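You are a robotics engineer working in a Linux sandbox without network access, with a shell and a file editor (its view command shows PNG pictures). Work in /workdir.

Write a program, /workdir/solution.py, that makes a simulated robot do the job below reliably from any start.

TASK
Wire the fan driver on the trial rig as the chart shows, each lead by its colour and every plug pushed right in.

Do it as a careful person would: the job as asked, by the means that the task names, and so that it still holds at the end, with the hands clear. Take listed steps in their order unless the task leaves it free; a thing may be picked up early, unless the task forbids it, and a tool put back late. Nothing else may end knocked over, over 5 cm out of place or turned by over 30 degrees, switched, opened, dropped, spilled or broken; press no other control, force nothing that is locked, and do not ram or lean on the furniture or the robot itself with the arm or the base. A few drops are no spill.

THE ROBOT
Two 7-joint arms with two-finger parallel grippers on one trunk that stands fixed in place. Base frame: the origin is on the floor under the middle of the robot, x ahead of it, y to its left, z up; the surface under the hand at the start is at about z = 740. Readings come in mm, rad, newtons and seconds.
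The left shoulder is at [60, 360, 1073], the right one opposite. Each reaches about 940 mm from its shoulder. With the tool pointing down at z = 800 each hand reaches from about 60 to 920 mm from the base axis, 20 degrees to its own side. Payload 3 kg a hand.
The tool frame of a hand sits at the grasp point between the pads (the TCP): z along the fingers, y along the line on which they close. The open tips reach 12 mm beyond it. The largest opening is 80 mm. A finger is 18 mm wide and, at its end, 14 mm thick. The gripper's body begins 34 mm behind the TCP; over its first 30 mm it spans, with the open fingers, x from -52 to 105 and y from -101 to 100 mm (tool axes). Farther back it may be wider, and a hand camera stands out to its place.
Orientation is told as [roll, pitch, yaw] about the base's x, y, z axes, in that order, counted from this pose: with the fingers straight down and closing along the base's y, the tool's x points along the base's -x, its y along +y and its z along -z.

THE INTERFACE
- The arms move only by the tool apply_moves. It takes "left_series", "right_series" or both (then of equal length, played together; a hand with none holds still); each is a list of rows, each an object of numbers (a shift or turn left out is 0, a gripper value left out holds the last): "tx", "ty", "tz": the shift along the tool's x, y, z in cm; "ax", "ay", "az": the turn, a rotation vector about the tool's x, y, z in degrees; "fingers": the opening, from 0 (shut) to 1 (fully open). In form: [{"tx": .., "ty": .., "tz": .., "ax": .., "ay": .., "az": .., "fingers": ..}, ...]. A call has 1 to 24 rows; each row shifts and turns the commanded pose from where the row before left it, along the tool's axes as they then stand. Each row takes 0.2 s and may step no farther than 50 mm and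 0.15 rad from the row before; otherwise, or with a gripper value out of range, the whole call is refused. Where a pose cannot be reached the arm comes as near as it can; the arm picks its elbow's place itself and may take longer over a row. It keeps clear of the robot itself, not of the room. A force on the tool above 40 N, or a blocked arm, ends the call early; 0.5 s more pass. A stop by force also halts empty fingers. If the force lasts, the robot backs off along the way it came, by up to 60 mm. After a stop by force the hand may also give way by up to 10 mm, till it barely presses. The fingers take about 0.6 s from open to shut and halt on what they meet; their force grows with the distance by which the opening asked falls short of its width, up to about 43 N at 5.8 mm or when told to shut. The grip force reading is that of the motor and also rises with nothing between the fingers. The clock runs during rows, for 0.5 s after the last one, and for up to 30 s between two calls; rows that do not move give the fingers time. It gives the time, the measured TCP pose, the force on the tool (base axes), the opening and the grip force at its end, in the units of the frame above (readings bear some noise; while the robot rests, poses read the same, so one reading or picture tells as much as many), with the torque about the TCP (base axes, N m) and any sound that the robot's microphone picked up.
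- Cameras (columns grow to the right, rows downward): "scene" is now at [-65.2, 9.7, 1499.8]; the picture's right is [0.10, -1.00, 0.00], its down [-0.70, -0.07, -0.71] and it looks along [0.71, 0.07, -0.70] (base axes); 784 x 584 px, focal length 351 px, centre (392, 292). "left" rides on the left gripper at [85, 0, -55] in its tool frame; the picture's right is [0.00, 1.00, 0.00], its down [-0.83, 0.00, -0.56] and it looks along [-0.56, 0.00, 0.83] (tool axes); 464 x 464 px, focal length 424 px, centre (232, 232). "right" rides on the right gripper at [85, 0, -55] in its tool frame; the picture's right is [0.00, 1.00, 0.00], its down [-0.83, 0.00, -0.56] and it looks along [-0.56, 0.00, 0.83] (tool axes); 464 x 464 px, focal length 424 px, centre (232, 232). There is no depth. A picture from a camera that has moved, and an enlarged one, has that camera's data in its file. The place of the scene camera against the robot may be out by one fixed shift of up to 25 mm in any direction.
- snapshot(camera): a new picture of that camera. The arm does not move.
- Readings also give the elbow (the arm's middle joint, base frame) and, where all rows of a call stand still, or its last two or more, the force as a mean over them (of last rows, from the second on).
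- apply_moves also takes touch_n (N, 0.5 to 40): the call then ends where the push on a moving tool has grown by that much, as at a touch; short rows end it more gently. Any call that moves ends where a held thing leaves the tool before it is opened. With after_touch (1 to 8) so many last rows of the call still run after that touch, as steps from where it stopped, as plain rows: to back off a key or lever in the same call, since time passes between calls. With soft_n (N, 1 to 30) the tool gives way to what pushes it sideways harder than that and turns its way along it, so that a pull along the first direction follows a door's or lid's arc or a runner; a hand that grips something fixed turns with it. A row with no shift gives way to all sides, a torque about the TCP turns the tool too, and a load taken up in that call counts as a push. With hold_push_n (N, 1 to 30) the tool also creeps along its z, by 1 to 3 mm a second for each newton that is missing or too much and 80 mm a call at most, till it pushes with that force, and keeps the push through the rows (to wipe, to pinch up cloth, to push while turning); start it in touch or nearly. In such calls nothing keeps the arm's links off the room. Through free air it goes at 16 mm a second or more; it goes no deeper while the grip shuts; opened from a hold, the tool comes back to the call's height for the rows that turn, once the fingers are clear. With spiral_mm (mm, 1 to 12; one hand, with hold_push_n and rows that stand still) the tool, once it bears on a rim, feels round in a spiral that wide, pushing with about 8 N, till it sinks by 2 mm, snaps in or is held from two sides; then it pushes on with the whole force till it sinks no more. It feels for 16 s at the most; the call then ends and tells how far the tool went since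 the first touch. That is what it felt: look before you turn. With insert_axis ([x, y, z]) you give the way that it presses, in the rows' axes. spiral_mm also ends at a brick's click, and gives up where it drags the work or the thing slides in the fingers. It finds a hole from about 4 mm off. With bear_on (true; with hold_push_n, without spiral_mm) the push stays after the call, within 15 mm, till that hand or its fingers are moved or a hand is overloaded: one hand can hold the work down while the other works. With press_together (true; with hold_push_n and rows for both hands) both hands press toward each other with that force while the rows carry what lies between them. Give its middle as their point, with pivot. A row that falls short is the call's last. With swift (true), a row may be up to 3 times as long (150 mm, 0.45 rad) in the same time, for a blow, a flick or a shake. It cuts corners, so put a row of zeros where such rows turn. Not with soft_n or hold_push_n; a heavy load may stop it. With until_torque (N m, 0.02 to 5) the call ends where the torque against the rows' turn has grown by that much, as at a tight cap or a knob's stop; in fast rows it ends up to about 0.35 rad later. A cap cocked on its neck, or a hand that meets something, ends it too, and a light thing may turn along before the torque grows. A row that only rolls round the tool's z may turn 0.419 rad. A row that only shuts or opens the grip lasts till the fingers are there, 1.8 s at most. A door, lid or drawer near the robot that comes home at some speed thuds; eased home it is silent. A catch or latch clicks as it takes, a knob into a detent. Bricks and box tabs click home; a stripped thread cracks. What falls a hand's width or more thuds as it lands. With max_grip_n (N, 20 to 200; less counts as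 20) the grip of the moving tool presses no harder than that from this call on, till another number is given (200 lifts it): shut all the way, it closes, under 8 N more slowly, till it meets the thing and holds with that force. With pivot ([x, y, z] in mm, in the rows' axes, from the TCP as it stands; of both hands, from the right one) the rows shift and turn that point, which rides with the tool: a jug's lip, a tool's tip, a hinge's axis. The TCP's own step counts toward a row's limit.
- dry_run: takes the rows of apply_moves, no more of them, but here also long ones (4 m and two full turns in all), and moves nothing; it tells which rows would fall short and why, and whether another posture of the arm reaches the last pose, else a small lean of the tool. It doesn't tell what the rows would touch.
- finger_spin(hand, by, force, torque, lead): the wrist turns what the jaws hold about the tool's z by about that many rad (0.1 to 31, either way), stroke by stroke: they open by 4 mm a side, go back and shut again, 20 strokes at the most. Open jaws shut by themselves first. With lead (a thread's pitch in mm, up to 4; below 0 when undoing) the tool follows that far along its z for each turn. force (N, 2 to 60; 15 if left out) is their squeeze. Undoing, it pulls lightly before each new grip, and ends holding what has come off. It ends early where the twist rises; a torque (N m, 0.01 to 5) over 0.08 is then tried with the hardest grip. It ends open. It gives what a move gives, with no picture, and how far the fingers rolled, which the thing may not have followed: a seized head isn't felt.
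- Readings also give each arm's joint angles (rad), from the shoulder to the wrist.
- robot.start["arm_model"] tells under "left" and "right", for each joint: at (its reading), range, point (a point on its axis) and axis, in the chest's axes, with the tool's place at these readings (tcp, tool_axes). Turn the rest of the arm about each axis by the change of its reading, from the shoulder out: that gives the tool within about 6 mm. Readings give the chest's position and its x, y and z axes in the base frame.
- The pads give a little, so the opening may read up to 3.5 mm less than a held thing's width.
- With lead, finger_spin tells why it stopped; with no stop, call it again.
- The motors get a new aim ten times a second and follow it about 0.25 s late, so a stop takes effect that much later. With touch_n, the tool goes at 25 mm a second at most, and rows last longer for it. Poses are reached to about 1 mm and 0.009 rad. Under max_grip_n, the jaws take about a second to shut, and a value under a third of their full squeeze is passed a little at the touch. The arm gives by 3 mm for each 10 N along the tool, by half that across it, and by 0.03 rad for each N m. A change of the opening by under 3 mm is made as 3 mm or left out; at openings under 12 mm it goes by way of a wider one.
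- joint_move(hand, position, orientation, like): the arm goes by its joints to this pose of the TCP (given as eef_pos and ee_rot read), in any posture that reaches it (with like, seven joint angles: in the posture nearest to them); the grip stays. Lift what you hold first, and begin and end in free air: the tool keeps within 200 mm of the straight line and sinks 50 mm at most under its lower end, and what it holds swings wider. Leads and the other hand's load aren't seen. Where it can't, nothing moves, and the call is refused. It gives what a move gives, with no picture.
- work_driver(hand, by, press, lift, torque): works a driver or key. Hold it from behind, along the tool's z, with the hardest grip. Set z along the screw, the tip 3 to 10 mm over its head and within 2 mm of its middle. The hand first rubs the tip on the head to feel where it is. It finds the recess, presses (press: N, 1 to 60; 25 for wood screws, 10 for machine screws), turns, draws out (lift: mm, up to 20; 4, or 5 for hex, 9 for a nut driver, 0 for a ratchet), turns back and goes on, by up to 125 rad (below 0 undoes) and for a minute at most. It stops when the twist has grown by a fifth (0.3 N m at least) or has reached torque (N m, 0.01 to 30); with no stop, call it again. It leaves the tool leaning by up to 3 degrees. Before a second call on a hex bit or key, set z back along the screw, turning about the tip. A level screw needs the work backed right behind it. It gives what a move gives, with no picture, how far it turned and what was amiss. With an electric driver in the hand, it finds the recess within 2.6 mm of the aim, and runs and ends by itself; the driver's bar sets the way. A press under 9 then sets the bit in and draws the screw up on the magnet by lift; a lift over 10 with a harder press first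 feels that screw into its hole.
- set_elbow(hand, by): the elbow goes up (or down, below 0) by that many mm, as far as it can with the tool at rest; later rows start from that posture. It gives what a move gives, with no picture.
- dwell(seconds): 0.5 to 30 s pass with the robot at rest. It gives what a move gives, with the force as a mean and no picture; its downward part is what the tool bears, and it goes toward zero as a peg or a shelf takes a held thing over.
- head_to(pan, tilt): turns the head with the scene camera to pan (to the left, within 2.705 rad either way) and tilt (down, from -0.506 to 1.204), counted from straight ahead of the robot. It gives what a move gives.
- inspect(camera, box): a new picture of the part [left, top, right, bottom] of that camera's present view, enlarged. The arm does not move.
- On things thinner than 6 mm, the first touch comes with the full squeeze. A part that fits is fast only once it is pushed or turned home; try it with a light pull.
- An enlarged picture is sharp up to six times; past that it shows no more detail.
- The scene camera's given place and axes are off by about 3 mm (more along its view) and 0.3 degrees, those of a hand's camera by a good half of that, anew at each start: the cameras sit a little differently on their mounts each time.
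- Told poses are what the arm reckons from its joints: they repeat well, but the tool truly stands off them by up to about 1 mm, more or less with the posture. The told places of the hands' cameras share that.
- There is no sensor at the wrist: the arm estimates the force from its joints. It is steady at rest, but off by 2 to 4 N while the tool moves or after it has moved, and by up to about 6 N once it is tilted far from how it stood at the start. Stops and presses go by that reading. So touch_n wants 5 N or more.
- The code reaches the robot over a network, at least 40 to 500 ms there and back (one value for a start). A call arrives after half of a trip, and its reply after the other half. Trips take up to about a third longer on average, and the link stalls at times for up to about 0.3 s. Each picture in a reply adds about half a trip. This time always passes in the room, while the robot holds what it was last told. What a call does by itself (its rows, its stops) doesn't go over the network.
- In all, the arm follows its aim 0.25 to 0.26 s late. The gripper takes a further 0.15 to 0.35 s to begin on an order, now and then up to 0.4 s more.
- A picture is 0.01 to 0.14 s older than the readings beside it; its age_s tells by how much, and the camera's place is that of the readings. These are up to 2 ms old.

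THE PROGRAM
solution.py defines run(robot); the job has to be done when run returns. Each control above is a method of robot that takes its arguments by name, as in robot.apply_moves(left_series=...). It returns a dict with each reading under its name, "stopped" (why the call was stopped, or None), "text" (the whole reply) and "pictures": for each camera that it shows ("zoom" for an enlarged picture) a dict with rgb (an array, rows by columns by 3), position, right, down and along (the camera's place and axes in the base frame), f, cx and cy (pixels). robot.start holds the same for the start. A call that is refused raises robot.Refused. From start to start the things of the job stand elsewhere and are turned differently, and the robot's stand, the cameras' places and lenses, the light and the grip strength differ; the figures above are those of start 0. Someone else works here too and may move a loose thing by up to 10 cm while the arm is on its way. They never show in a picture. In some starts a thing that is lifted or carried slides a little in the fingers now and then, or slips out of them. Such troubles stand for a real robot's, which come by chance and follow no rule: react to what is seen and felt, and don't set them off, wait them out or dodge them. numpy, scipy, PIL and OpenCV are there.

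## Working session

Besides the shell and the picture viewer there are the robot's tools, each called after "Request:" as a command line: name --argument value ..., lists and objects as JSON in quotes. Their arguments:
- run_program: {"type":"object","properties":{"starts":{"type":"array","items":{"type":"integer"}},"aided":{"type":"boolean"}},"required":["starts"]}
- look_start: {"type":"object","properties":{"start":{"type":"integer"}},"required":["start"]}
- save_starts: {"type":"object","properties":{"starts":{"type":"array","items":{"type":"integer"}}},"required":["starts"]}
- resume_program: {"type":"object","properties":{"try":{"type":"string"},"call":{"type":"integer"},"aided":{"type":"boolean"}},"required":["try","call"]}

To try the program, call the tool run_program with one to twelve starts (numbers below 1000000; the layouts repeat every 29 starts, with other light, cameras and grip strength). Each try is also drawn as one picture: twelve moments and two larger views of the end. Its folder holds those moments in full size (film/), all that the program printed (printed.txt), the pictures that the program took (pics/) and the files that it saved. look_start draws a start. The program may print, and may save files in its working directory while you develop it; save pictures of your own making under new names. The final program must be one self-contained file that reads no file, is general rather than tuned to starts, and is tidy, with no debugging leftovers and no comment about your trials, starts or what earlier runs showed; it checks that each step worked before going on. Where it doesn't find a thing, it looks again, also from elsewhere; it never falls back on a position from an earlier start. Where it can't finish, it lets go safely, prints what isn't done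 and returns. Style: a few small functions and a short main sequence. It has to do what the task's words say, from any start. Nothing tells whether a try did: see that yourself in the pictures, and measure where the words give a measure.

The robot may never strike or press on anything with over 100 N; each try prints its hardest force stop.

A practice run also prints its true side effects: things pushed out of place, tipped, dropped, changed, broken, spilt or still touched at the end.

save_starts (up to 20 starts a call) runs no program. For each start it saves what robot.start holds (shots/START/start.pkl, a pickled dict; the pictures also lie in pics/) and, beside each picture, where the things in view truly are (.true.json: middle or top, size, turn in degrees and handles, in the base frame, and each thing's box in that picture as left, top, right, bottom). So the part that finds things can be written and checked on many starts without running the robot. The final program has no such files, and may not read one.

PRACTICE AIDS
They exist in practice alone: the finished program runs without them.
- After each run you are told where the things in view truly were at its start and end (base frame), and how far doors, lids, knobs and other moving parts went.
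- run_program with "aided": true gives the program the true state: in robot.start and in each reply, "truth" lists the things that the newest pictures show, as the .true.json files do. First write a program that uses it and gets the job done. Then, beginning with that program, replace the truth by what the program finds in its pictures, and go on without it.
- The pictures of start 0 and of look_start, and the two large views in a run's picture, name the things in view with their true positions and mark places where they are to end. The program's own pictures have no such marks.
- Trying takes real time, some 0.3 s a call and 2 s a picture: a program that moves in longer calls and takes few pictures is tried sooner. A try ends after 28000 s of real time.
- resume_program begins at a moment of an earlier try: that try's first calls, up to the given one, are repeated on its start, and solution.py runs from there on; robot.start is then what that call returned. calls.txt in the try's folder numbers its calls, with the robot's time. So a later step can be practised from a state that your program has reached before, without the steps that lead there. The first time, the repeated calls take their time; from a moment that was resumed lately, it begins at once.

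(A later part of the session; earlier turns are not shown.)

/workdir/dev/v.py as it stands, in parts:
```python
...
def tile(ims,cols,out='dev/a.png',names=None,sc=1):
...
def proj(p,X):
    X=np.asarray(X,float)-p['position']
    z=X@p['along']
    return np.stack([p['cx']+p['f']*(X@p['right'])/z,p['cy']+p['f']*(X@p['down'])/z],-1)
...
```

```bash
cd /workdir; cat > dev/base.py <<'E'
import numpy as np, cv2, pickle, time
from scipy.spatial.transform import Rotation as Rot
DOWN = np.diag([-1.0, 1.0, -1.0])
def ori(yaw, tilt=0.0):
    return Rot.from_euler('z', yaw, degrees=True).as_matrix() @ Rot.from_euler('y', -tilt, degrees=True).as_matrix() @ DOWN
class Bot:
    def __init__(s, robot):
        s.r = robot; s.last = robot.start; s.P={}
        s.aim={h:s.pose(h) for h in('left','right')}
    def pose(s, h):
        return np.array(s.last[h+'_eef_pos']), Rot.from_euler('xyz', s.last[h+'_ee_rot']).as_matrix() @ DOWN
    def rows(s, h, p, R, fingers=None, step=45, turn=0.14, n=None):
        p0, R0 = s.aim[h]
        if R is None: R = R0
        rv = Rot.from_matrix(R0.T @ R).as_rotvec()
        n = n or max(1, int(np.ceil(max(np.linalg.norm(p-p0)/step, np.linalg.norm(rv)/turn))))
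        out = []
        for i in range(n):
            Ri = R0 @ Rot.from_rotvec(rv*i/n).as_matrix()
            d = Ri.T @ (p-p0)/n/10
            a = np.degrees(rv/n)
            row = dict(tx=d[0], ty=d[1], tz=d[2], ax=a[0], ay=a[1], az=a[2])
            if fingers is not None: row['fingers'] = fingers
            out.append({k: float(v) for k, v in row.items()})
        s.aim[h]=(p,R)
        return out
    def go(s, h, p, R=None, fingers=None, step=45, v=False, **kw):
        rows = s.rows(h, np.array(p, float), R, fingers, step)
        for i in range(0, len(rows), 24):
            s.last = s.r.apply_moves(**{h+'_series': rows[i:i+24]}, **kw)
            pp,RR=s.pose(h)
            if v or s.last['stopped']: print(h,'go',np.round(p,1),'err',np.round(pp-p,1),'F',s.last[h+'_wrist_force'],'gap',s.last[h+'_finger_gap'],'stop',s.last['stopped'])
            if s.last['stopped']: s.aim[h]=s.pose(h); break
        return s.last
    def grip(s,h,f,**kw):
        s.last=s.r.apply_moves(**{h+'_series':[dict(fingers=f)]},**kw); return s.last[h+'_finger_gap']
    def snap(s,n,c,box=None):
        r=s.r.snapshot(camera=c) if box is None else s.r.inspect(camera=c,box=box)
        s.P[n]=(list(r['pictures'].values())[0],{h:s.pose(h) for h in('left','right')})
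        return r.get('truth',[])
def plug(truth,colour,near):
    ps=[t for t in truth if t['name']==colour+' plug']
    if not ps: return None,None,None
    t=min(ps,key=lambda t:np.linalg.norm(np.array(t['centre'][:2])-near[:2]))
    c=np.array(t['centre']); l=[t for t in truth if t['name']==colour+' lead'][0]
    k=min(l['corners'],key=lambda k:np.linalg.norm(k-c)); d=c-k
    return c,np.degrees(np.arctan2(d[1],d[0])),t['tilt']
E
cat dev/base.py > solution.py; cat >> solution.py <<'E'
def run(robot):
    b=Bot(robot); h='left'
    r=robot.dry_run(left_series=[dict(tx=-20,ty=-50,tz=25,ay=10)]); print({k:v for k,v in r.items() if k!='pictures'})
    r=robot.dry_run(left_series=[dict(tx=-10,ty=-10,tz=25),dict(az=-130),dict(az=130)]); print(r['text'])
    b.go('right',[450,-470,1060],ori(0))
    c=np.array([731,80,747.]); 
    for k,(dx,dz) in enumerate([(0,0),(3,0),(-3,0),(0,1.5),(0,-1.5),(0,-3),(-6,-3)]):
        R=ori(-10,20)
        b.go(h,c+[-20,0,70],R,fingers=0.6)
        c,yaw,_=plug(b.snap(f'{k}a',h),'blue',c)
        R=ori(yaw-90,20)
        g=c-R@np.array([3,0,16.])+[dx,0,dz]
        b.go(h,g+[-5,0,20],R); b.go(h,g,R,step=6,touch_n=8,v=True)
        gap=b.grip(h,0,max_grip_n=20); gap2=b.grip(h,0); b.snap(f'{k}b',h)
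        b.go(h,g+[-10,0,30],R,step=15)
        c2,y2,t2=plug(b.snap(f'{k}c',h),'blue',c)
        print(k,dx,dz,'from',c,round(yaw),'gap',gap,gap2,b.last[h+'_finger_gap'],'lifted',c2,round(y2),t2)
        b.go(h,g+[0,0,1],R,step=15); b.grip(h,0.6)
    pickle.dump(b.P,open('P.pkl','wb'))
E
```

```text
(no output)
```

Request:
run_program --starts '[1]' --aided true

```text
start 1: the program ran to its end; ended at 74 s after 80 calls; force stops 0; side effects: none; picture: runs/009_start1/film.png
truly, at the start (base frame, mm): red lead middle [639.0, 73.0, 743.0]; red plug middle [639.0, 329.0, 747.0], turned 180.0 degrees; red plug middle [640.0, -183.0, 747.0], turned 1.0 degrees; blue lead middle [727.0, -136.0, 743.0]; blue plug middle [731.0, 80.0, 747.0], turned 170.0 degrees; blue plug middle [723.0, -352.0, 747.0], turned 4.0 degrees; green lead middle [549.0, 4.0, 743.0]; green plug middle [604.0, 247.0, 747.0], turned 166.0 degrees; green plug middle [488.0, -238.0, 747.0], turned -12.0 degrees; yellow lead middle [524.0, -80.0, 743.0]; yellow plug middle [517.0, 222.0, 747.0], turned 1.0 degrees; yellow plug middle [534.0, -381.0, 747.0], turned -179.0 degrees
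truly, at the end (base frame, mm): red lead middle [639.0, 73.0, 743.0]; red plug middle [639.0, 329.0, 747.0], turned 180.0 degrees; red plug middle [640.0, -183.0, 747.0], turned 1.0 degrees; blue lead middle [722.0, -131.0, 743.0]; blue plug middle [732.0, 84.0, 747.0], turned 88.0 degrees; blue plug middle [723.0, -347.0, 747.0], turned 4.0 degrees; green lead middle [549.0, 4.0, 743.0]; green plug middle [604.0, 247.0, 747.0], turned 166.0 degrees; green plug middle [488.0, -238.0, 747.0], turned -12.0 degrees; yellow lead middle [524.0, -80.0, 743.0]; yellow plug middle [517.0, 222.0, 747.0], turned 1.0 degrees; yellow plug middle [534.0, -381.0, 747.0], turned -179.0 degrees; wiring chart middle [1077.0, -13.0, 873.0], turned -79.0 degrees
23.0, -331.0, 747.0], [731.0, 59.0, 747.0], [731.0, 59.0, 747.0], [723.0, -331.0, 747.0]], 'top_z': 747.0}, {'name': 'blue plug', 'centre': [731.0, 80.0, 747.0], 'size': [14.0, 14.0, 46.0], 'yaw': 170.0, 'tilt': 90, 'foot_top_z': [740.0, 754.0]}, {'name': 'blue plug', 'centre': [723.0, -352.0, 747.0], 'size': [14.0, 14.0, 46.0], 'yaw': 4.0, 'tilt': 90, 'foot_top_z': [740.0, 754.0]}, {'name': 'green lead', 'centre': [549.0, 4.0, 743.0], 'corners': [[599.0, 226.0, 747.0], [599.0, 226.0, 747.0], [492.0, -218.0, 747.0], [492.0, -218.0, 747.0]], 'top_z': 747.0}, {'name': 'green plug', 'centre': [604.0, 247.0, 747.0], 'size': [14.0, 14.0, 46.0], 'yaw': 166.0, 'tilt': 90, 'foot_top_z': [739.0, 755.0]}, {'name': 'green plug', 'centre': [488.0, -238.0, 747.0], 'size': [14.0, 14.0, 46.0], 'yaw': -12.0, 'tilt': 90, 'foot_top_z': [739.0, 755.0]}, {'name': 'yellow lead', 'centre': [524.0, -80.0, 743.0], 'corners': [[533.0, -360.0, 747.0], [517.0, 200.0, 747.0], [517.0, 200.0, 747.0], [533.0, -360.0, 747.0]], 'top_z': 747.0}, {'name': 'yellow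 plug', 'centre': [517.0, 222.0, 747.0], 'size': [14.0, 14.0, 46.0], 'yaw': 1.0, 'tilt': 90, 'foot_top_z': [739.0, 755.0]}, {'name': 'yellow plug', 'centre': [534.0, -381.0, 747.0], 'size': [14.0, 14.0, 46.0], 'yaw': -179.0, 'tilt': 90, 'foot_top_z': [739.0, 755.0]}]}
every row is in reach
left go [728.3  80.  763.1] err [0.2 0.1 0. ] F [0.3, 0.2, -0.7] gap 48.0 stop None
0 0 0 from [731.  80. 747.] 90 gap 26.0 26.0 26.0 lifted [722.  79. 777.] 90 90
left go [732.3  80.1 763.1] err [ 0.5 -0.2  0.2] F [0.0, 0.7, -0.4] gap 48.2 stop None
1 3 0 from [732.  80. 747.] 87 gap 26.0 26.0 26.0 lifted [722.  80. 777.] 90 91
left go [726.3  80.1 763.1] err [ 0.4  0.7 -0.1] F [0.3, -0.6, -0.3] gap 48.2 stop None
2 -3 0 from [732.  80. 747.] 87 gap 26.0 26.0 26.0 lifted [722.  80. 777.] 87 90
left go [729.3  80.1 764.6] err [0.6 0.4 0.9] F [0.4, 1.0, -0.5] gap 48.2 stop None
3 0 1.5 from [732.  80. 747.] 87 gap 26.0 26.0 26.0 lifted [721.  80. 777.] 87 90
left go [728.3  81.1 761.6] err [1.  0.7 1.1] F [-1.0, 0.9, 0.8] gap 48.2 stop None
4 0 -1.5 from [731.  81. 747.] 87 gap 26.0 26.0 26.0 lifted [721.  81. 776.] 87 92
left go [728.3  82.1 760.1] err [0.8 1.  0.6] F [-0.5, -0.1, 0.8] gap 48.2 stop None
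5 0 -3 from [731.  82. 747.] 87 gap 45.4 45.4 45.4 lifted [721.  83. 778.] 85 92
left go [722.4  84.2 760.1] err [0.9 0.9 0.9] F [0.4, 0.2, -0.9] gap 48.3 stop None
6 -6 -3 from [731.  84. 747.] 85 gap 26.0 26.0 26.0 lifted [721.  84. 776.] 85 90
```

```bash
cd /workdir; head -c 600 runs/009_start1/printed.txt; echo; python3 - <<'E'
import sys; sys.path.insert(0,'dev')
from v import *
P=pickle.load(open('runs/009_start1/P.pkl','rb'))
n=['0a','0b','0c','5b']
tile([P[k][0]['rgb'][::-1,::-1] for k in n],4,'dev/a.png',n)
E
python3 - <<'E'
import json,pickle,numpy as np,sys
sys.path.insert(0,'/workdir/dev')
from v import *
# table edge / rig from start pictures are rough; list plug yaws per layout
for s in range(29):
    T=json.load(open(f'/workdir/shots/{s}/pics/000_scene.true.json'))['things']
    out=[]
    for t in T:
        if 'plug' in t['name']:
            c=np.array(t['centre']); l=[x for x in T if x['name']==t['name'].split()[0]+' lead'][0]
            k=min(l['corners'],key=lambda k:np.linalg.norm(k-c)); d=c-k
            y=np.degrees(np.arctan2(d[1],d[0]))
            if abs(y)>105 or abs(y)<60: out.append(f"{t['name'][0]}({c[0]:.0f},{c[1]:.0f}) {y:.0f}")
    if out: print(s,out)
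E
```

```text
{'stopped': None, 'text': 'left hand would fall short: row 1 (row 1: the arm is stretched; short by 201.0 mm and 0.052 rad; no clear posture reaches the last pose from here)', 'left hand would fall short': 'row 1 (row 1: the arm is stretched; short by 201.0 mm and 0.052 rad; no clear posture reaches the last pose from here)', 'truth': [{'name': 'red lead', 'centre': [639.0, 73.0, 743.0], 'corners': [[640.0, -162.0, 747.0], [639.0, 308.0, 747.0], [639.0, 308.0, 747.0], [640.0, -162.0, 747.0]], 'top_z': 747.0}, {'name': 'red plug', 'centre': [639.0, 329.0, 747.0], 'size': [14.0, 14.0, 46.0], 'ya
3 ['r(508,107) 146']
10 ['b(613,305) 106']
11 ['r(632,-197) -106']
13 ['b(495,330) 169']
15 ['b(644,65) 118']
19 ['r(598,-19) -107']
22 ['b(566,-278) -107']
25 ['r(584,298) 106', 'r(488,-169) -133']
28 ['b(521,-51) -131', 'y(526,234) 109']
```

View /workdir/dev/a.png

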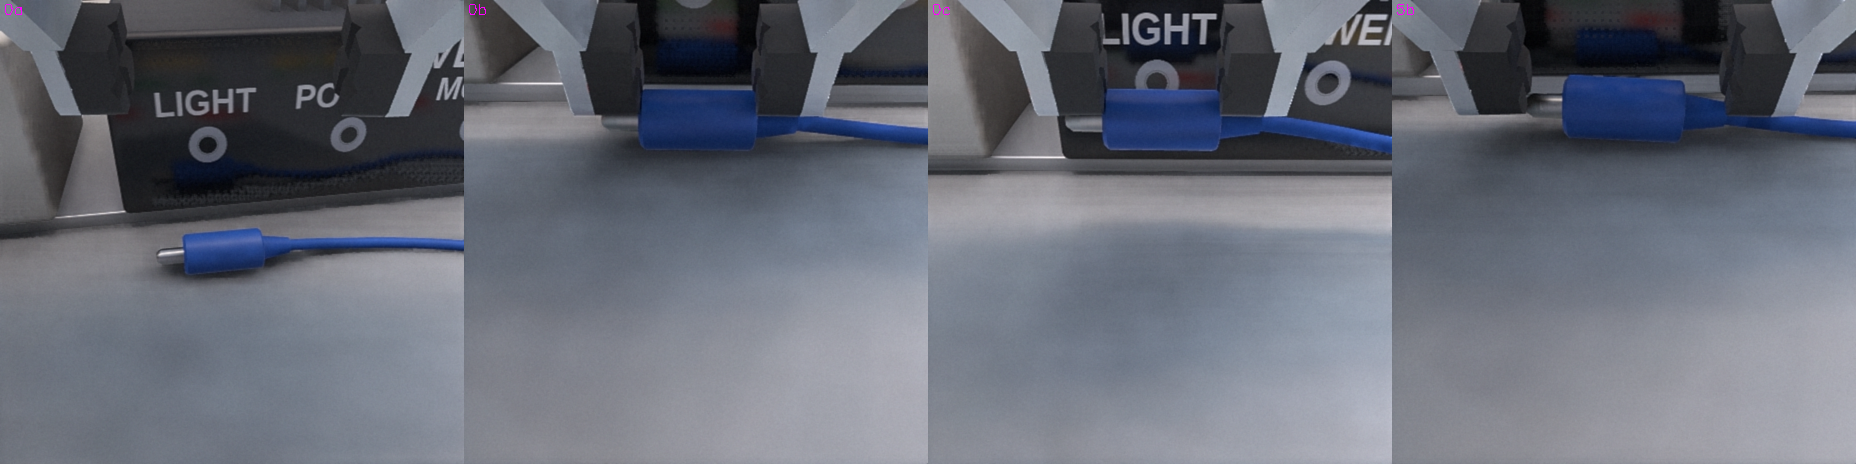

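```bash
cd /workdir; cat dev/base.py > solution.py; cat >> solution.py <<'E'
def run(robot):
    b=Bot(robot); h='right'
    b.last=robot.dwell(seconds=0.5); b.aim[h]=b.pose(h)
    R=ori(0,20)
    for k,(dy,dz) in enumerate([(0,0),(1.5,0),(0,2),(-2,-2),(3.5,0),(0,-4)]):
        b.go(h,[676,68.8+dy,782.7+dz],R,step=10)
        t0=b.last['clock']; p0=b.pose(h)[0]; w=time.time()
        b.last=r=robot.apply_moves(right_series=[{}]*3,hold_push_n=28,spiral_mm=5,insert_axis=list(R.T@[1,0,0]))
        print(k,dy,dz,p0,'->',r['right_eef_pos'],r['right_ee_rot'],r['right_wrist_force'],'dt',round(r['clock']-t0,1),round(time.time()-w,1),r['stopped'],[l for l in r['text'].split('\n') if not l.startswith(('left','right_','right j','chest','head','clock'))])
        b.last=r=robot.dwell(seconds=0.5); print('   rest',r['right_eef_pos'],r['right_wrist_force'],plug(b.snap(k,h),'green',np.array([696,68])))
        b.aim[h]=b.pose(h)
        for i in range(6):
            b.go(h,b.aim[h][0]-[3,0,0]); print('   pull',b.last['right_eef_pos'][0],b.last['right_wrist_force'][0],b.last.get('heard'),end='')
        print()
        b.go(h,[660,68,782],R,step=10)
E
```

```text
(no output)
```

Request:
resume_program --try "runs/006_start0" --call 27 --aided true

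```text
start 0: the program ran to its end; ended at 134 s after 67 calls; force stops 0; side effects: tr green lead b is still touched; picture: runs/010_start0/film.png
truly, at the start (base frame, mm): red lead middle [616.0, 149.0, 743.0]; red plug middle [593.0, 404.0, 747.0], turned -161.0 degrees; red plug middle [643.0, -105.0, 747.0], turned 6.0 degrees; blue lead middle [662.0, -20.0, 743.0]; blue plug middle [672.0, 195.0, 747.0], turned 168.0 degrees; blue plug middle [652.0, -237.0, 747.0], turned 4.0 degrees; green lead middle [535.0, 217.0, 743.0]; green plug middle [548.0, 468.0, 747.0], turned 177.0 degrees; green plug middle [523.0, -34.0, 747.0], turned -2.0 degrees; yellow lead middle [585.0, 174.0, 743.0]; yellow plug middle [608.0, 475.0, 747.0], turned -4.0 degrees; yellow plug middle [567.0, -126.0, 747.0], turned 175.0 degrees
truly, at the end (base frame, mm): red lead middle [616.0, 149.0, 743.0]; red plug middle [593.0, 404.0, 747.0], turned -161.0 degrees; red plug middle [643.0, -105.0, 747.0], turned 6.0 degrees; blue lead middle [662.0, -20.0, 743.0]; blue plug middle [672.0, 195.0, 747.0], turned 168.0 degrees; green lead middle [546.0, 221.0, 745.0]; green plug middle [547.0, 461.0, 747.0], turned 172.0 degrees; green plug middle [667.0, 67.0, 775.0], turned 144.0 degrees; yellow lead middle [585.0, 174.0, 743.0]; yellow plug middle [608.0, 475.0, 747.0], turned -4.0 degrees; yellow plug middle [567.0, -126.0, 747.0], turned 175.0 degrees; wiring chart middle [1047.0, 242.0, 873.0], turned -74.0 degrees
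 12.1 None   pull 684.6 4.7 None   pull 679.3 -0.2 pop   pull 676.0 -0.4 None   pull 673.1 0.7 None
2 0 2 [676.   69.1 784.6] -> [691.1, 68.8, 782.7] [-0.01, -0.316, -0.002] [-1.0, 0.0, 1.0] dt 5.1 6.8 stopped in row 3 (right hand): it sank and bears again, or is held from two sides; the commanded pose is now the measured one ['the right tool went since the first touch: [8.5, -0.5, -0.8]', 'heard: snap', 'stopped in row 3 (right hand): it sank and bears again, or is held from two sides; the commanded pose is now the measured one']
   rest [691.1, 68.8, 782.7] [-0.7, 0.6, 0.5] (array([696.,  69., 774.]), np.float64(0.0), 90)
   pull 691.0 9.8 None   pull 690.2 14.1 None   pull 687.3 14.3 None   pull 678.9 -1.7 pop   pull 676.7 0.4 None   pull 673.3 0.1 None
3 -2 -2 [675.7  67.1 779.7] -> [687.5, 69.3, 779.8] [0.005, -0.312, -0.028] [-1.5, 0.3, 0.5] dt 15.0 18.2 stopped in row 3 (right hand): it sank and bears again, or is held from two sides; the commanded pose is now the measured one ['the right tool went since the first touch: [5.1, 1.2, -0.2]', 'stopped in row 3 (right hand): it sank and bears again, or is held from two sides; the commanded pose is now the measured one']
   rest [687.5, 69.3, 779.8] [-1.4, 0.0, 1.4] (array([692.,  69., 772.]), np.float64(-2.7263109939062655), 95)
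   pull 687.5 4.1 None   pull 682.9 0.0 None   pull 678.7 -0.8 None   pull 675.8 1.2 None   pull 673.0 -1.0 None   pull 670.1 0.6 None
4 3.5 0 [675.9  72.  781.8] -> [688.2, 68.9, 777.5] [-0.01, -0.327, -0.009] [-2.4, 0.1, 0.5] dt 6.8 9.9 stopped in row 3 (right hand): it sank and bears again, or is held from two sides; the commanded pose is now the measured one ['the right tool went since the first touch: [6.2, -3.6, -4.0]', 'stopped in row 3 (right hand): it sank and bears again, or is held from two sides; the commanded pose is now the measured one']
   rest [688.2, 68.9, 777.5] [-1.7, 0.4, 1.1] (array([692.,  69., 770.]), np.float64(0.0), 101)
   pull 688.1 7.3 None   pull 683.0 0.6 None   pull 679.5 1.0 None   pull 676.7 0.0 None   pull 673.6 -0.8 None   pull 670.8 -0.6 None
5 0 -4 [676.5  68.8 778.6] -> [688.8, 69.3, 776.4] [-0.014, -0.319, -0.01] [-8.0, 0.2, -1.3] dt 17.8 28.4 None ['the right tool went since the first touch: [4.3, -0.2, -1.4]']
   rest [688.8, 69.3, 776.4] [-8.3, 0.1, -1.2] (array([692.,  69., 770.]), np.float64(0.0), 103)
   pull 688.8 0.1 None   pull 688.4 7.6 None   pull 683.1 -0.4 None   pull 679.8 0.4 None   pull 677.4 1.0 None   pull 674.4 0.5 None
```

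```bash
cd /workdir; head -6 runs/010_start0/printed.txt | cut -c1-330
```

```text
0 0 0 [675.5  68.8 782.1] -> [690.7, 68.8, 782.9] [-0.009, -0.321, -0.004] [-1.6, 0.7, -0.1] dt 6.5 7.1 stopped in row 3 (right hand): it sank and bears again, or is held from two sides; the commanded pose is now the measured one ['the right tool went since the first touch: [7.7, -0.4, 0.5]', 'heard: snap', 'stopped in row 3 (ri
   rest [690.7, 68.8, 782.9] [-2.0, 0.5, 0.5] (array([696.,  69., 774.]), np.float64(0.0), 89)
   pull 690.7 4.7 None   pull 690.6 12.4 None   pull 687.7 15.6 None   pull 679.8 -0.4 pop   pull 676.2 -0.1 None   pull 673.2 -0.5 None
1 1.5 0 [676.5  70.7 781.9] -> [690.9, 69.2, 782.6] [-0.035, -0.316, -0.001] [-0.8, 0.0, 0.6] dt 7.1 8.9 stopped in row 3 (right hand): it sank and bears again, or is held from two sides; the commanded pose is now the measured one ['the right tool went since the first touch: [8.8, -1.1, 0.5]', 'heard: snap', 'stopped in row 3 (r
   rest [690.9, 69.2, 782.5] [0.1, 0.2, 0.9] (array([696.,  69., 774.]), np.float64(0.0), 90)
   pull 690.9 9.0 None   pull 689.7 12.1 None   pull 684.6 4.7 None   pull 679.3 -0.2 pop   pull 676.0 -0.4 None   pull 673.1 0.7 None
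```

```bash
cd /workdir; python3 - <<'E'
import json,pickle,numpy as np,sys,cv2
sys.path.insert(0,'/workdir/dev')
from v import *
np.set_printoptions(precision=0,suppress=True,linewidth=200)
S={c:[] for c in ['red','yellow','green','blue','navy','table']}
for s in range(29):
    d=pickle.load(open(f'shots/{s}/start.pkl','rb'))
    for cam in('left','right'):
        p=d['pictures'][cam]; hsv=cv2.cvtColor(p['rgb'].astype(np.float32)/255,cv2.COLOR_RGB2HSV)
        T=json.load(open(f'shots/{s}/pics/000_{cam}.true.json'))['things']
        for t in T:
            if 'plug' in t['name']:
                u,v=proj(p,t['centre']).astype(int)
                if 70<u<394 and 8<v<340:
                    w=hsv[v-2:v+3,u-4:u+5].reshape(-1,3); m=np.median(w,0)
                    S[t['name'].split()[0]].append([(m[0]+30)%360-30,m[1]*100,m[2]*100,m[1]*m[2]*100])
        m=np.median(hsv[100:200].reshape(-1,3),0); S['table'].append([m[0],m[1]*100,m[2]*100,m[1]*m[2]*100])
        b=((hsv[...,0]>200)&(hsv[...,0]<245)&(hsv[...,1]>0.3)&(hsv[...,2]>0.12)).astype(np.uint8); b[:200]=0
        b=cv2.morphologyEx(b,cv2.MORPH_OPEN,np.ones((25,25)))
        if b.sum()>1500:
            w=hsv[b>0]; S['navy'].append([np.median(w[:,0]),np.percentile(w[:,1],90)*100,np.percentile(w[:,2],90)*100,np.percentile(w[:,1]*w[:,2],90)*100])
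for k,v in S.items(): print(k,len(v),*np.percentile(v,[0,5,50,95,100],axis=0).T)
E
```

```text
red 50 [-1.  1.  2.  4.  5.] [60. 62. 67. 73. 77.] [61. 64. 78. 92. 95.] [39. 43. 53. 62. 71.]
yellow 27 [42. 43. 45. 51. 52.] [67. 68. 76. 81. 81.] [ 68.  73.  91. 100. 100.] [49. 55. 68. 77. 78.]
green 45 [122. 124. 133. 139. 142.] [44. 45. 49. 61. 62.] [43. 44. 58. 67. 75.] [23. 25. 29. 35. 38.]
blue 45 [220. 221. 223. 224. 226.] [49. 53. 59. 66. 70.] [52. 58. 67. 82. 88.] [31. 33. 41. 49. 52.]
navy 5 [219. 220. 223. 224. 224.] [42. 42. 45. 47. 47.] [35. 35. 48. 49. 49.] [14. 14. 17. 20. 21.]
table 58 [ 11.  15. 221. 334. 343.] [ 1.  2.  4. 16. 19.] [49. 54. 64. 76. 82.] [ 1.  1.  3. 10. 14.]
```

```bash
cd /workdir; ls; ls dev runs; cat dev/base.py; cat dev/v.py; cat dev/p1.py; cat dev/p2.py
```

```text
dev
pics
runs
shots
solution.py
start0
dev:
a.png
b.png
base.py
m1.png
m2.png
mont.py
p1.py
p2.py
tile.py
v.py

runs:
002_start1
004_start0
005_start0
006_start0
007_start0
008_start0
008_start1
008_start2
008_start3
008_start4
008_start5
008_start6
008_start7
008_start8
008_start9
009_start1
010_start0
import numpy as np, cv2, pickle, time
from scipy.spatial.transform import Rotation as Rot
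DOWN = np.diag([-1.0, 1.0, -1.0])
def ori(yaw, tilt=0.0):
    return Rot.from_euler('z', yaw, degrees=True).as_matrix() @ Rot.from_euler('y', -tilt, degrees=True).as_matrix() @ DOWN
class Bot:
    def __init__(s, robot):
        s.r = robot; s.last = robot.start; s.P={}
        s.aim={h:s.pose(h) for h in('left','right')}
    def pose(s, h):
        return np.array(s.last[h+'_eef_pos']), Rot.from_euler('xyz', s.last[h+'_ee_rot']).as_matrix() @ DOWN
    def rows(s, h, p, R, fingers=None, step=45, turn=0.14, n=None):
        p0, R0 = s.aim[h]
        if R is None: R = R0
        rv = Rot.from_matrix(R0.T @ R).as_rotvec()
        n = n or max(1, int(np.ceil(max(np.linalg.norm(p-p0)/step, np.linalg.norm(rv)/turn))))
        out = []
        for i in range(n):
            Ri = R0 @ Rot.from_rotvec(rv*i/n).as_matrix()
            d = Ri.T @ (p-p0)/n/10
            a = np.degrees(rv/n)
            row = dict(tx=d[0], ty=d[1], tz=d[2], ax=a[0], ay=a[1], az=a[2])
            if fingers is not None: row['fingers'] = fingers
            out.append({k: float(v) for k, v in row.items()})
        s.aim[h]=(p,R)
        return out
    def go(s, h, p, R=None, fingers=None, step=45, v=False, **kw):
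        rows = s.rows(h, np.array(p, float), R, fingers, step)
        for i in range(0, len(rows), 24):
            s.last = s.r.apply_moves(**{h+'_series': rows[i:i+24]}, **kw)
            pp,RR=s.pose(h)
            if v or s.last['stopped']: print(h,'go',np.round(p,1),'err',np.round(pp-p,1),'F',s.last[h+'_wrist_force'],'gap',s.last[h+'_finger_gap'],'stop',s.last['stopped'])
            if s.last['stopped']: s.aim[h]=s.pose(h); break
        return s.last
    def grip(s,h,f,**kw):
        s.last=s.r.apply_moves(**{h+'_series':[dict(fingers=f)]},**kw); return s.last[h+'_finger_gap']
    def snap(s,n,c,box=None):
        r=s.r.snapshot(camera=c) if box is None else s.r.inspect(camera=c,box=box)
        s.P[n]=(list(r['pictures'].values())[0],{h:s.pose(h) for h in('left','right')})
        return r.get('truth',[])
def plug(truth,colour,near):
    ps=[t for t in truth if t['name']==colour+' plug']
    if not ps: return None,None,None
    t=min(ps,key=lambda t:np.linalg.norm(np.array(t['centre'][:2])-near[:2]))
    c=np.array(t['centre']); l=[t for t in truth if t['name']==colour+' lead'][0]
    k=min(l['corners'],key=lambda k:np.linalg.norm(k-c)); d=c-k
    return c,np.degrees(np.arctan2(d[1],d[0])),t['tilt']
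import pickle,numpy as np,cv2
from PIL import Image
def tile(ims,cols,out='dev/a.png',names=None,sc=1):
    ims=[cv2.resize(np.ascontiguousarray(i),None,fx=sc,fy=sc,interpolation=cv2.INTER_AREA if sc<1 else cv2.INTER_CUBIC) if sc!=1 else np.ascontiguousarray(i).copy() for i in ims]
    H=max(i.shape[0] for i in ims);W=max(i.shape[1] for i in ims)
    rows=(len(ims)+cols-1)//cols
    o=np.zeros((rows*H,cols*W,3),np.uint8)
    for k,i in enumerate(ims):
        if i.ndim==2: i=np.dstack([i]*3)
        if names: cv2.putText(i,str(names[k]),(3,14),0,0.5,(255,0,255),1)
        o[k//cols*H:k//cols*H+i.shape[0],k%cols*W:k%cols*W+i.shape[1]]=i
    Image.fromarray(o).save(out)
def ray(p,u,v):
    d=p['along']+p['right']*(u-p['cx'])/p['f']+p['down']*(v-p['cy'])/p['f']
    return d/np.linalg.norm(d)
def proj(p,X):
    X=np.asarray(X,float)-p['position']
    z=X@p['along']
    return np.stack([p['cx']+p['f']*(X@p['right'])/z,p['cy']+p['f']*(X@p['down'])/z],-1)
def tri(obs):
    A=np.zeros((3,3));b=np.zeros(3)
    for p,u,v in obs:
        d=ray(p,u,v);M=np.eye(3)-np.outer(d,d);A+=M;b+=M@p['position']
    return np.linalg.solve(A,b)
def loadpic(path):
    import json
    p={k:(np.array(v) if isinstance(v,list) else v) for k,v in json.load(open(path[:-4]+'.json')).items()}
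    p['rgb']=np.array(Image.open(path).convert('RGB'));return p
import sys; sys.path.insert(0,'dev')
from v import *
def top_view(pics,z,x0,x1,y0,y1,res=1.0):
    X,Y=np.meshgrid(np.arange(x1,x0,-res),np.arange(y1,y0,-res),indexing='ij')
    pts=np.stack([X,Y,np.full_like(X,z)],-1)
    out=np.zeros(X.shape+(3,),np.uint8); best=np.zeros(X.shape)
    for p in pics:
        q=(proj(p,pts)-0.5).astype(np.float32); h,w=p['rgb'].shape[:2]
        m=np.minimum(np.minimum(q[...,0],w-1-q[...,0]),np.minimum(q[...,1],h-1-q[...,1]))
        im=cv2.remap(p['rgb'],q[...,0],q[...,1],cv2.INTER_LINEAR)
        out[m>best]=im[m>best]; best=np.maximum(best,m)
    return out
if __name__=='__main__':
    ims=[]
    for s in range(10):
        P=pickle.load(open(f'runs/008_start{s}/P.pkl','rb'))
        im=top_view(P['z'],747,380,860,-520,640)
        for t in P['truth']:
            if 'plug' in t['name']:
                x,y,_=t['centre']; cv2.drawMarker(im,(int(640-y),int(860-x)),(0,0,0),cv2.MARKER_CROSS,8)
        ims.append(im); print([round(p['f']/P['scene']['f'],1) for p in P['z']])
    tile(ims[:8],2,'dev/a.png',sc=0.85)
import sys; sys.path.insert(0,'dev')
from p1 import *
import json
from scipy.optimize import least_squares
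np.set_printoptions(precision=1,suppress=True,linewidth=200)
U=np.array([304,184.4,81,27,-27,-81,-189.7,-309.5])
def shifted(a,dx,dy):
    return cv2.warpAffine(a,np.float32([[1,0,-dx],[0,1,-dy]]),a.shape[::-1])
def holes(pics,r=4.6,th=0.12):
    W=(620,900,-520,640)
    im=top_view(pics,774,*W)
    g=np.log(cv2.GaussianBlur(im.astype(np.float32).mean(2),(0,0),0.8)+25)
    h=np.clip(np.min([shifted(g,r*np.cos(a),r*np.sin(a)) for a in np.arange(8)*np.pi/4],0)-g,0,None)
    n,lab=cv2.connectedComponents((h>th).astype(np.uint8))
    out=[]
    for k in range(1,n):
        I,J=np.nonzero(lab==k); w=h[I,J]**2
        out.append((W[1]-w@I/w.sum(),W[3]-w@J/w.sum(),h[I,J].max()))
    return np.array(out)
def find_rig(pics,**kw):
    H=holes(pics,**kw); best=(1e9,)
    t=(U-U[-1])/(U[0]-U[-1])
    for a in H:
        for b in H:
            if abs((a[1]-b[1])/(U[0]-U[-1])-1)<0.06 and abs(a[0]-b[0])<100:
                pred=b[:2]+np.outer(t,(a-b)[:2])
                D=np.linalg.norm(pred[:,None]-H[None,:,:2],axis=2)
                c=np.minimum(D.min(1),5).sum()
                if c<best[0]: best=(c,H[D.argmin(1)])
    return best
if __name__=='__main__':
  for s in range(10):
    P=pickle.load(open(f'runs/008_start{s}/P.pkl','rb'))
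    sc,pts=find_rig(P['z'])
    k=np.polyfit(pts[:,1],pts[:,0],1)
    print(s,round(sc,2),'yaw',round(-np.degrees(k[0]),2),(pts[:,1]-pts[2:6,1].mean())/(pts[0,1]-pts[-1,1])*613.5,pts[:,0]-np.polyval(k,pts[:,1]),pts[:,2].min().round(2),len(holes(P['z'])))
    for h in ('left','right'):
        q=holes([P[h]],th=0.3); print('   ',h,q[:,:2].ravel())
```

```bash
cd /workdir; cat solution.py; cat shots/0/pics/000_scene.true.json | head -150
```

```text
import numpy as np, cv2, pickle, time
from scipy.spatial.transform import Rotation as Rot
DOWN = np.diag([-1.0, 1.0, -1.0])
def ori(yaw, tilt=0.0):
    return Rot.from_euler('z', yaw, degrees=True).as_matrix() @ Rot.from_euler('y', -tilt, degrees=True).as_matrix() @ DOWN
class Bot:
    def __init__(s, robot):
        s.r = robot; s.last = robot.start; s.P={}
        s.aim={h:s.pose(h) for h in('left','right')}
    def pose(s, h):
        return np.array(s.last[h+'_eef_pos']), Rot.from_euler('xyz', s.last[h+'_ee_rot']).as_matrix() @ DOWN
    def rows(s, h, p, R, fingers=None, step=45, turn=0.14, n=None):
        p0, R0 = s.aim[h]
        if R is None: R = R0
        rv = Rot.from_matrix(R0.T @ R).as_rotvec()
        n = n or max(1, int(np.ceil(max(np.linalg.norm(p-p0)/step, np.linalg.norm(rv)/turn))))
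        out = []
        for i in range(n):
            Ri = R0 @ Rot.from_rotvec(rv*i/n).as_matrix()
            d = Ri.T @ (p-p0)/n/10
            a = np.degrees(rv/n)
            row = dict(tx=d[0], ty=d[1], tz=d[2], ax=a[0], ay=a[1], az=a[2])
            if fingers is not None: row['fingers'] = fingers
            out.append({k: float(v) for k, v in row.items()})
        s.aim[h]=(p,R)
        return out
    def go(s, h, p, R=None, fingers=None, step=45, v=False, **kw):
        rows = s.rows(h, np.array(p, float), R, fingers, step)
        for i in range(0, len(rows), 24):
            s.last = s.r.apply_moves(**{h+'_series': rows[i:i+24]}, **kw)
            pp,RR=s.pose(h)
            if v or s.last['stopped']: print(h,'go',np.round(p,1),'err',np.round(pp-p,1),'F',s.last[h+'_wrist_force'],'gap',s.last[h+'_finger_gap'],'stop',s.last['stopped'])
            if s.last['stopped']: s.aim[h]=s.pose(h); break
        return s.last
    def grip(s,h,f,**kw):
        s.last=s.r.apply_moves(**{h+'_series':[dict(fingers=f)]},**kw); return s.last[h+'_finger_gap']
    def snap(s,n,c,box=None):
        r=s.r.snapshot(camera=c) if box is None else s.r.inspect(camera=c,box=box)
        s.P[n]=(list(r['pictures'].values())[0],{h:s.pose(h) for h in('left','right')})
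        return r.get('truth',[])
def plug(truth,colour,near):
    ps=[t for t in truth if t['name']==colour+' plug']
    if not ps: return None,None,None
    t=min(ps,key=lambda t:np.linalg.norm(np.array(t['centre'][:2])-near[:2]))
    c=np.array(t['centre']); l=[t for t in truth if t['name']==colour+' lead'][0]
    k=min(l['corners'],key=lambda k:np.linalg.norm(k-c)); d=c-k
    return c,np.degrees(np.arctan2(d[1],d[0])),t['tilt']
def run(robot):
    b=Bot(robot); h='right'
    b.last=robot.dwell(seconds=0.5); b.aim[h]=b.pose(h)
    R=ori(0,20)
    for k,(dy,dz) in enumerate([(0,0),(1.5,0),(0,2),(-2,-2),(3.5,0),(0,-4)]):
        b.go(h,[676,68.8+dy,782.7+dz],R,step=10)
        t0=b.last['clock']; p0=b.pose(h)[0]; w=time.time()
        b.last=r=robot.apply_moves(right_series=[{}]*3,hold_push_n=28,spiral_mm=5,insert_axis=list(R.T@[1,0,0]))
        print(k,dy,dz,p0,'->',r['right_eef_pos'],r['right_ee_rot'],r['right_wrist_force'],'dt',round(r['clock']-t0,1),round(time.time()-w,1),r['stopped'],[l for l in r['text'].split('\n') if not l.startswith(('left','right_','right j','chest','head','clock'))])
        b.last=r=robot.dwell(seconds=0.5); print('   rest',r['right_eef_pos'],r['right_wrist_force'],plug(b.snap(k,h),'green',np.array([696,68])))
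        b.aim[h]=b.pose(h)
        for i in range(6):
            b.go(h,b.aim[h][0]-[3,0,0]); print('   pull',b.last['right_eef_pos'][0],b.last['right_wrist_force'][0],b.last.get('heard'),end='')
        print()
        b.go(h,[660,68,782],R,step=10)
{"time_s": 0.0, "things": [{"name": "red lead", "centre": [616.0, 149.0, 743.0], "corners": [[641.0, -84.0, 747.0], [594.0, 383.0, 748.0], [594.0, 383.0, 748.0], [641.0, -84.0, 747.0]], "top_z": 748.0, "box": [283, 306, 445, 311]}, {"name": "red plug", "centre": [593.0, 404.0, 747.0], "size": [14.0, 14.0, 46.0], "yaw": -161.0, "tilt": 88, "foot_top_z": [738.0, 756.0], "box": [267, 304, 283, 309]}, {"name": "red plug", "centre": [643.0, -105.0, 747.0], "size": [14.0, 14.0, 46.0], "yaw": 6.0, "tilt": 90, "foot_top_z": [739.0, 755.0], "box": [444, 304, 461, 309]}, {"name": "blue lead", "centre": [662.0, -20.0, 743.0], "corners": [[671.0, 174.0, 747.0], [671.0, 174.0, 747.0], [653.0, -215.0, 747.0], [653.0, -215.0, 747.0]], "top_z": 747.0, "box": [359, 292, 490, 308]}, {"name": "blue plug", "centre": [672.0, 195.0, 747.0], "size": [14.0, 14.0, 46.0], "yaw": 168.0, "tilt": 90, "foot_top_z": [740.0, 754.0], "box": [344, 290, 359, 295]}, {"name": "blue plug", "centre": [652.0, -237.0, 747.0], "size": [14.0, 14.0, 46.0], "yaw": 4.0, "tilt": 90, "foot_top_z": [740.0, 754.0], "box": [490, 305, 507, 311]}, {"name": "green lead", "centre": [535.0, 217.0, 743.0], "corners": [[547.0, 447.0, 747.0], [547.0, 447.0, 747.0], [524.0, -13.0, 747.0], [524.0, -13.0, 747.0]], "top_z": 747.0, "box": [256, 317, 418, 337]}, {"name": "green plug", "centre": [548.0, 468.0, 747.0], "size": [14.0, 14.0, 46.0], "yaw": 177.0, "tilt": 90, "foot_top_z": [739.0, 755.0], "box": [240, 313, 256, 319]}, {"name": "green plug", "centre": [523.0, -34.0, 747.0], "size":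 [14.0, 14.0, 46.0], "yaw": -2.0, "tilt": 90, "foot_top_z": [739.0, 755.0], "box": [418, 335, 435, 341]}, {"name": "yellow lead", "centre": [585.0, 174.0, 743.0], "corners": [[607.0, 454.0, 747.0], [607.0, 454.0, 747.0], [569.0, -105.0, 747.0], [569.0, -105.0, 747.0]], "top_z": 747.0, "box": [261, 301, 452, 327]}, {"name": "yellow plug", "centre": [608.0, 475.0, 747.0], "size": [14.0, 14.0, 46.0], "yaw": -4.0, "tilt": 90, "foot_top_z": [739.0, 755.0], "box": [246, 298, 261, 304]}, {"name": "yellow plug", "centre": [567.0, -126.0, 747.0], "size": [14.0, 14.0, 46.0], "yaw": 175.0, "tilt": 90, "foot_top_z": [739.0, 755.0], "box": [452, 324, 470, 331]}]}
```

View /workdir/start0/pics/000_scene.png

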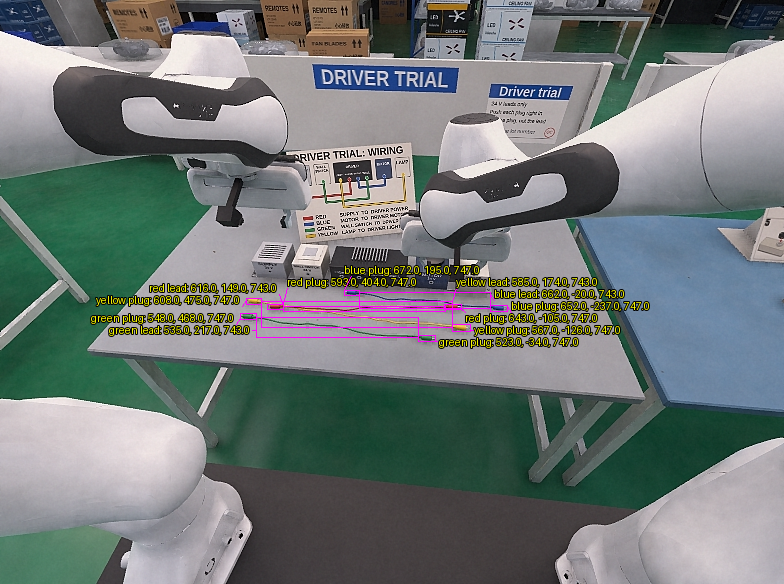

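```bash
cd /workdir; python3 dev/p1.py; python3 - <<'E'
import pickle,json
P=pickle.load(open('runs/008_start0/P.pkl','rb'))
for t in P['truth']:
    if 'plug' not in t['name'] and 'lead' not in t['name']: print(t)
print({k:(v if k!='rgb' else v.shape) for k,v in P['z'][0].items()})
print({k:(v if k!='rgb' else v.shape) for k,v in P['scene'].items()})
E
cat runs/008_start0/calls.txt
```

```text
[3.8, 4.0, 4.2]
[4.6, 4.6, 4.5]
[4.8, 4.8, 4.7]
[3.8, 3.9, 4.0]
[4.4, 4.5, 4.6]
[3.9, 3.8, 3.7]
[4.6, 4.6, 4.4]
[4.0, 4.4, 4.8]
[4.3, 4.3, 4.3]
[4.3, 4.4, 4.4]
{'position': array([ -65.2,    9.7, 1499.8]), 'right': array([ 0.0977, -0.9952,  0.    ]), 'down': array([-0.701 , -0.0688, -0.7098]), 'along': array([ 0.7064,  0.0693, -0.7044]), 'f': 1339.6, 'cx': -209.2, 'cy': 152.7, 'age_s': 0.098, 'rgb': (584, 784, 3)}
{'position': array([ -65.3,    9.6, 1499.8]), 'right': array([ 0.0977, -0.9952,  0.    ]), 'down': array([-0.701 , -0.0688, -0.7099]), 'along': array([ 0.7065,  0.0693, -0.7044]), 'f': 351.0, 'cx': 392.0, 'cy': 292.0, 'age_s': 0.084, 'rgb': (584, 784, 3)}
1 3.4 s apply_moves
2 3.5 s snapshot
3 3.7 s inspect
4 3.9 s inspect
5 4.1 s inspect
6 7.5 s apply_moves
7 7.6 s snapshot
8 7.8 s snapshot
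```

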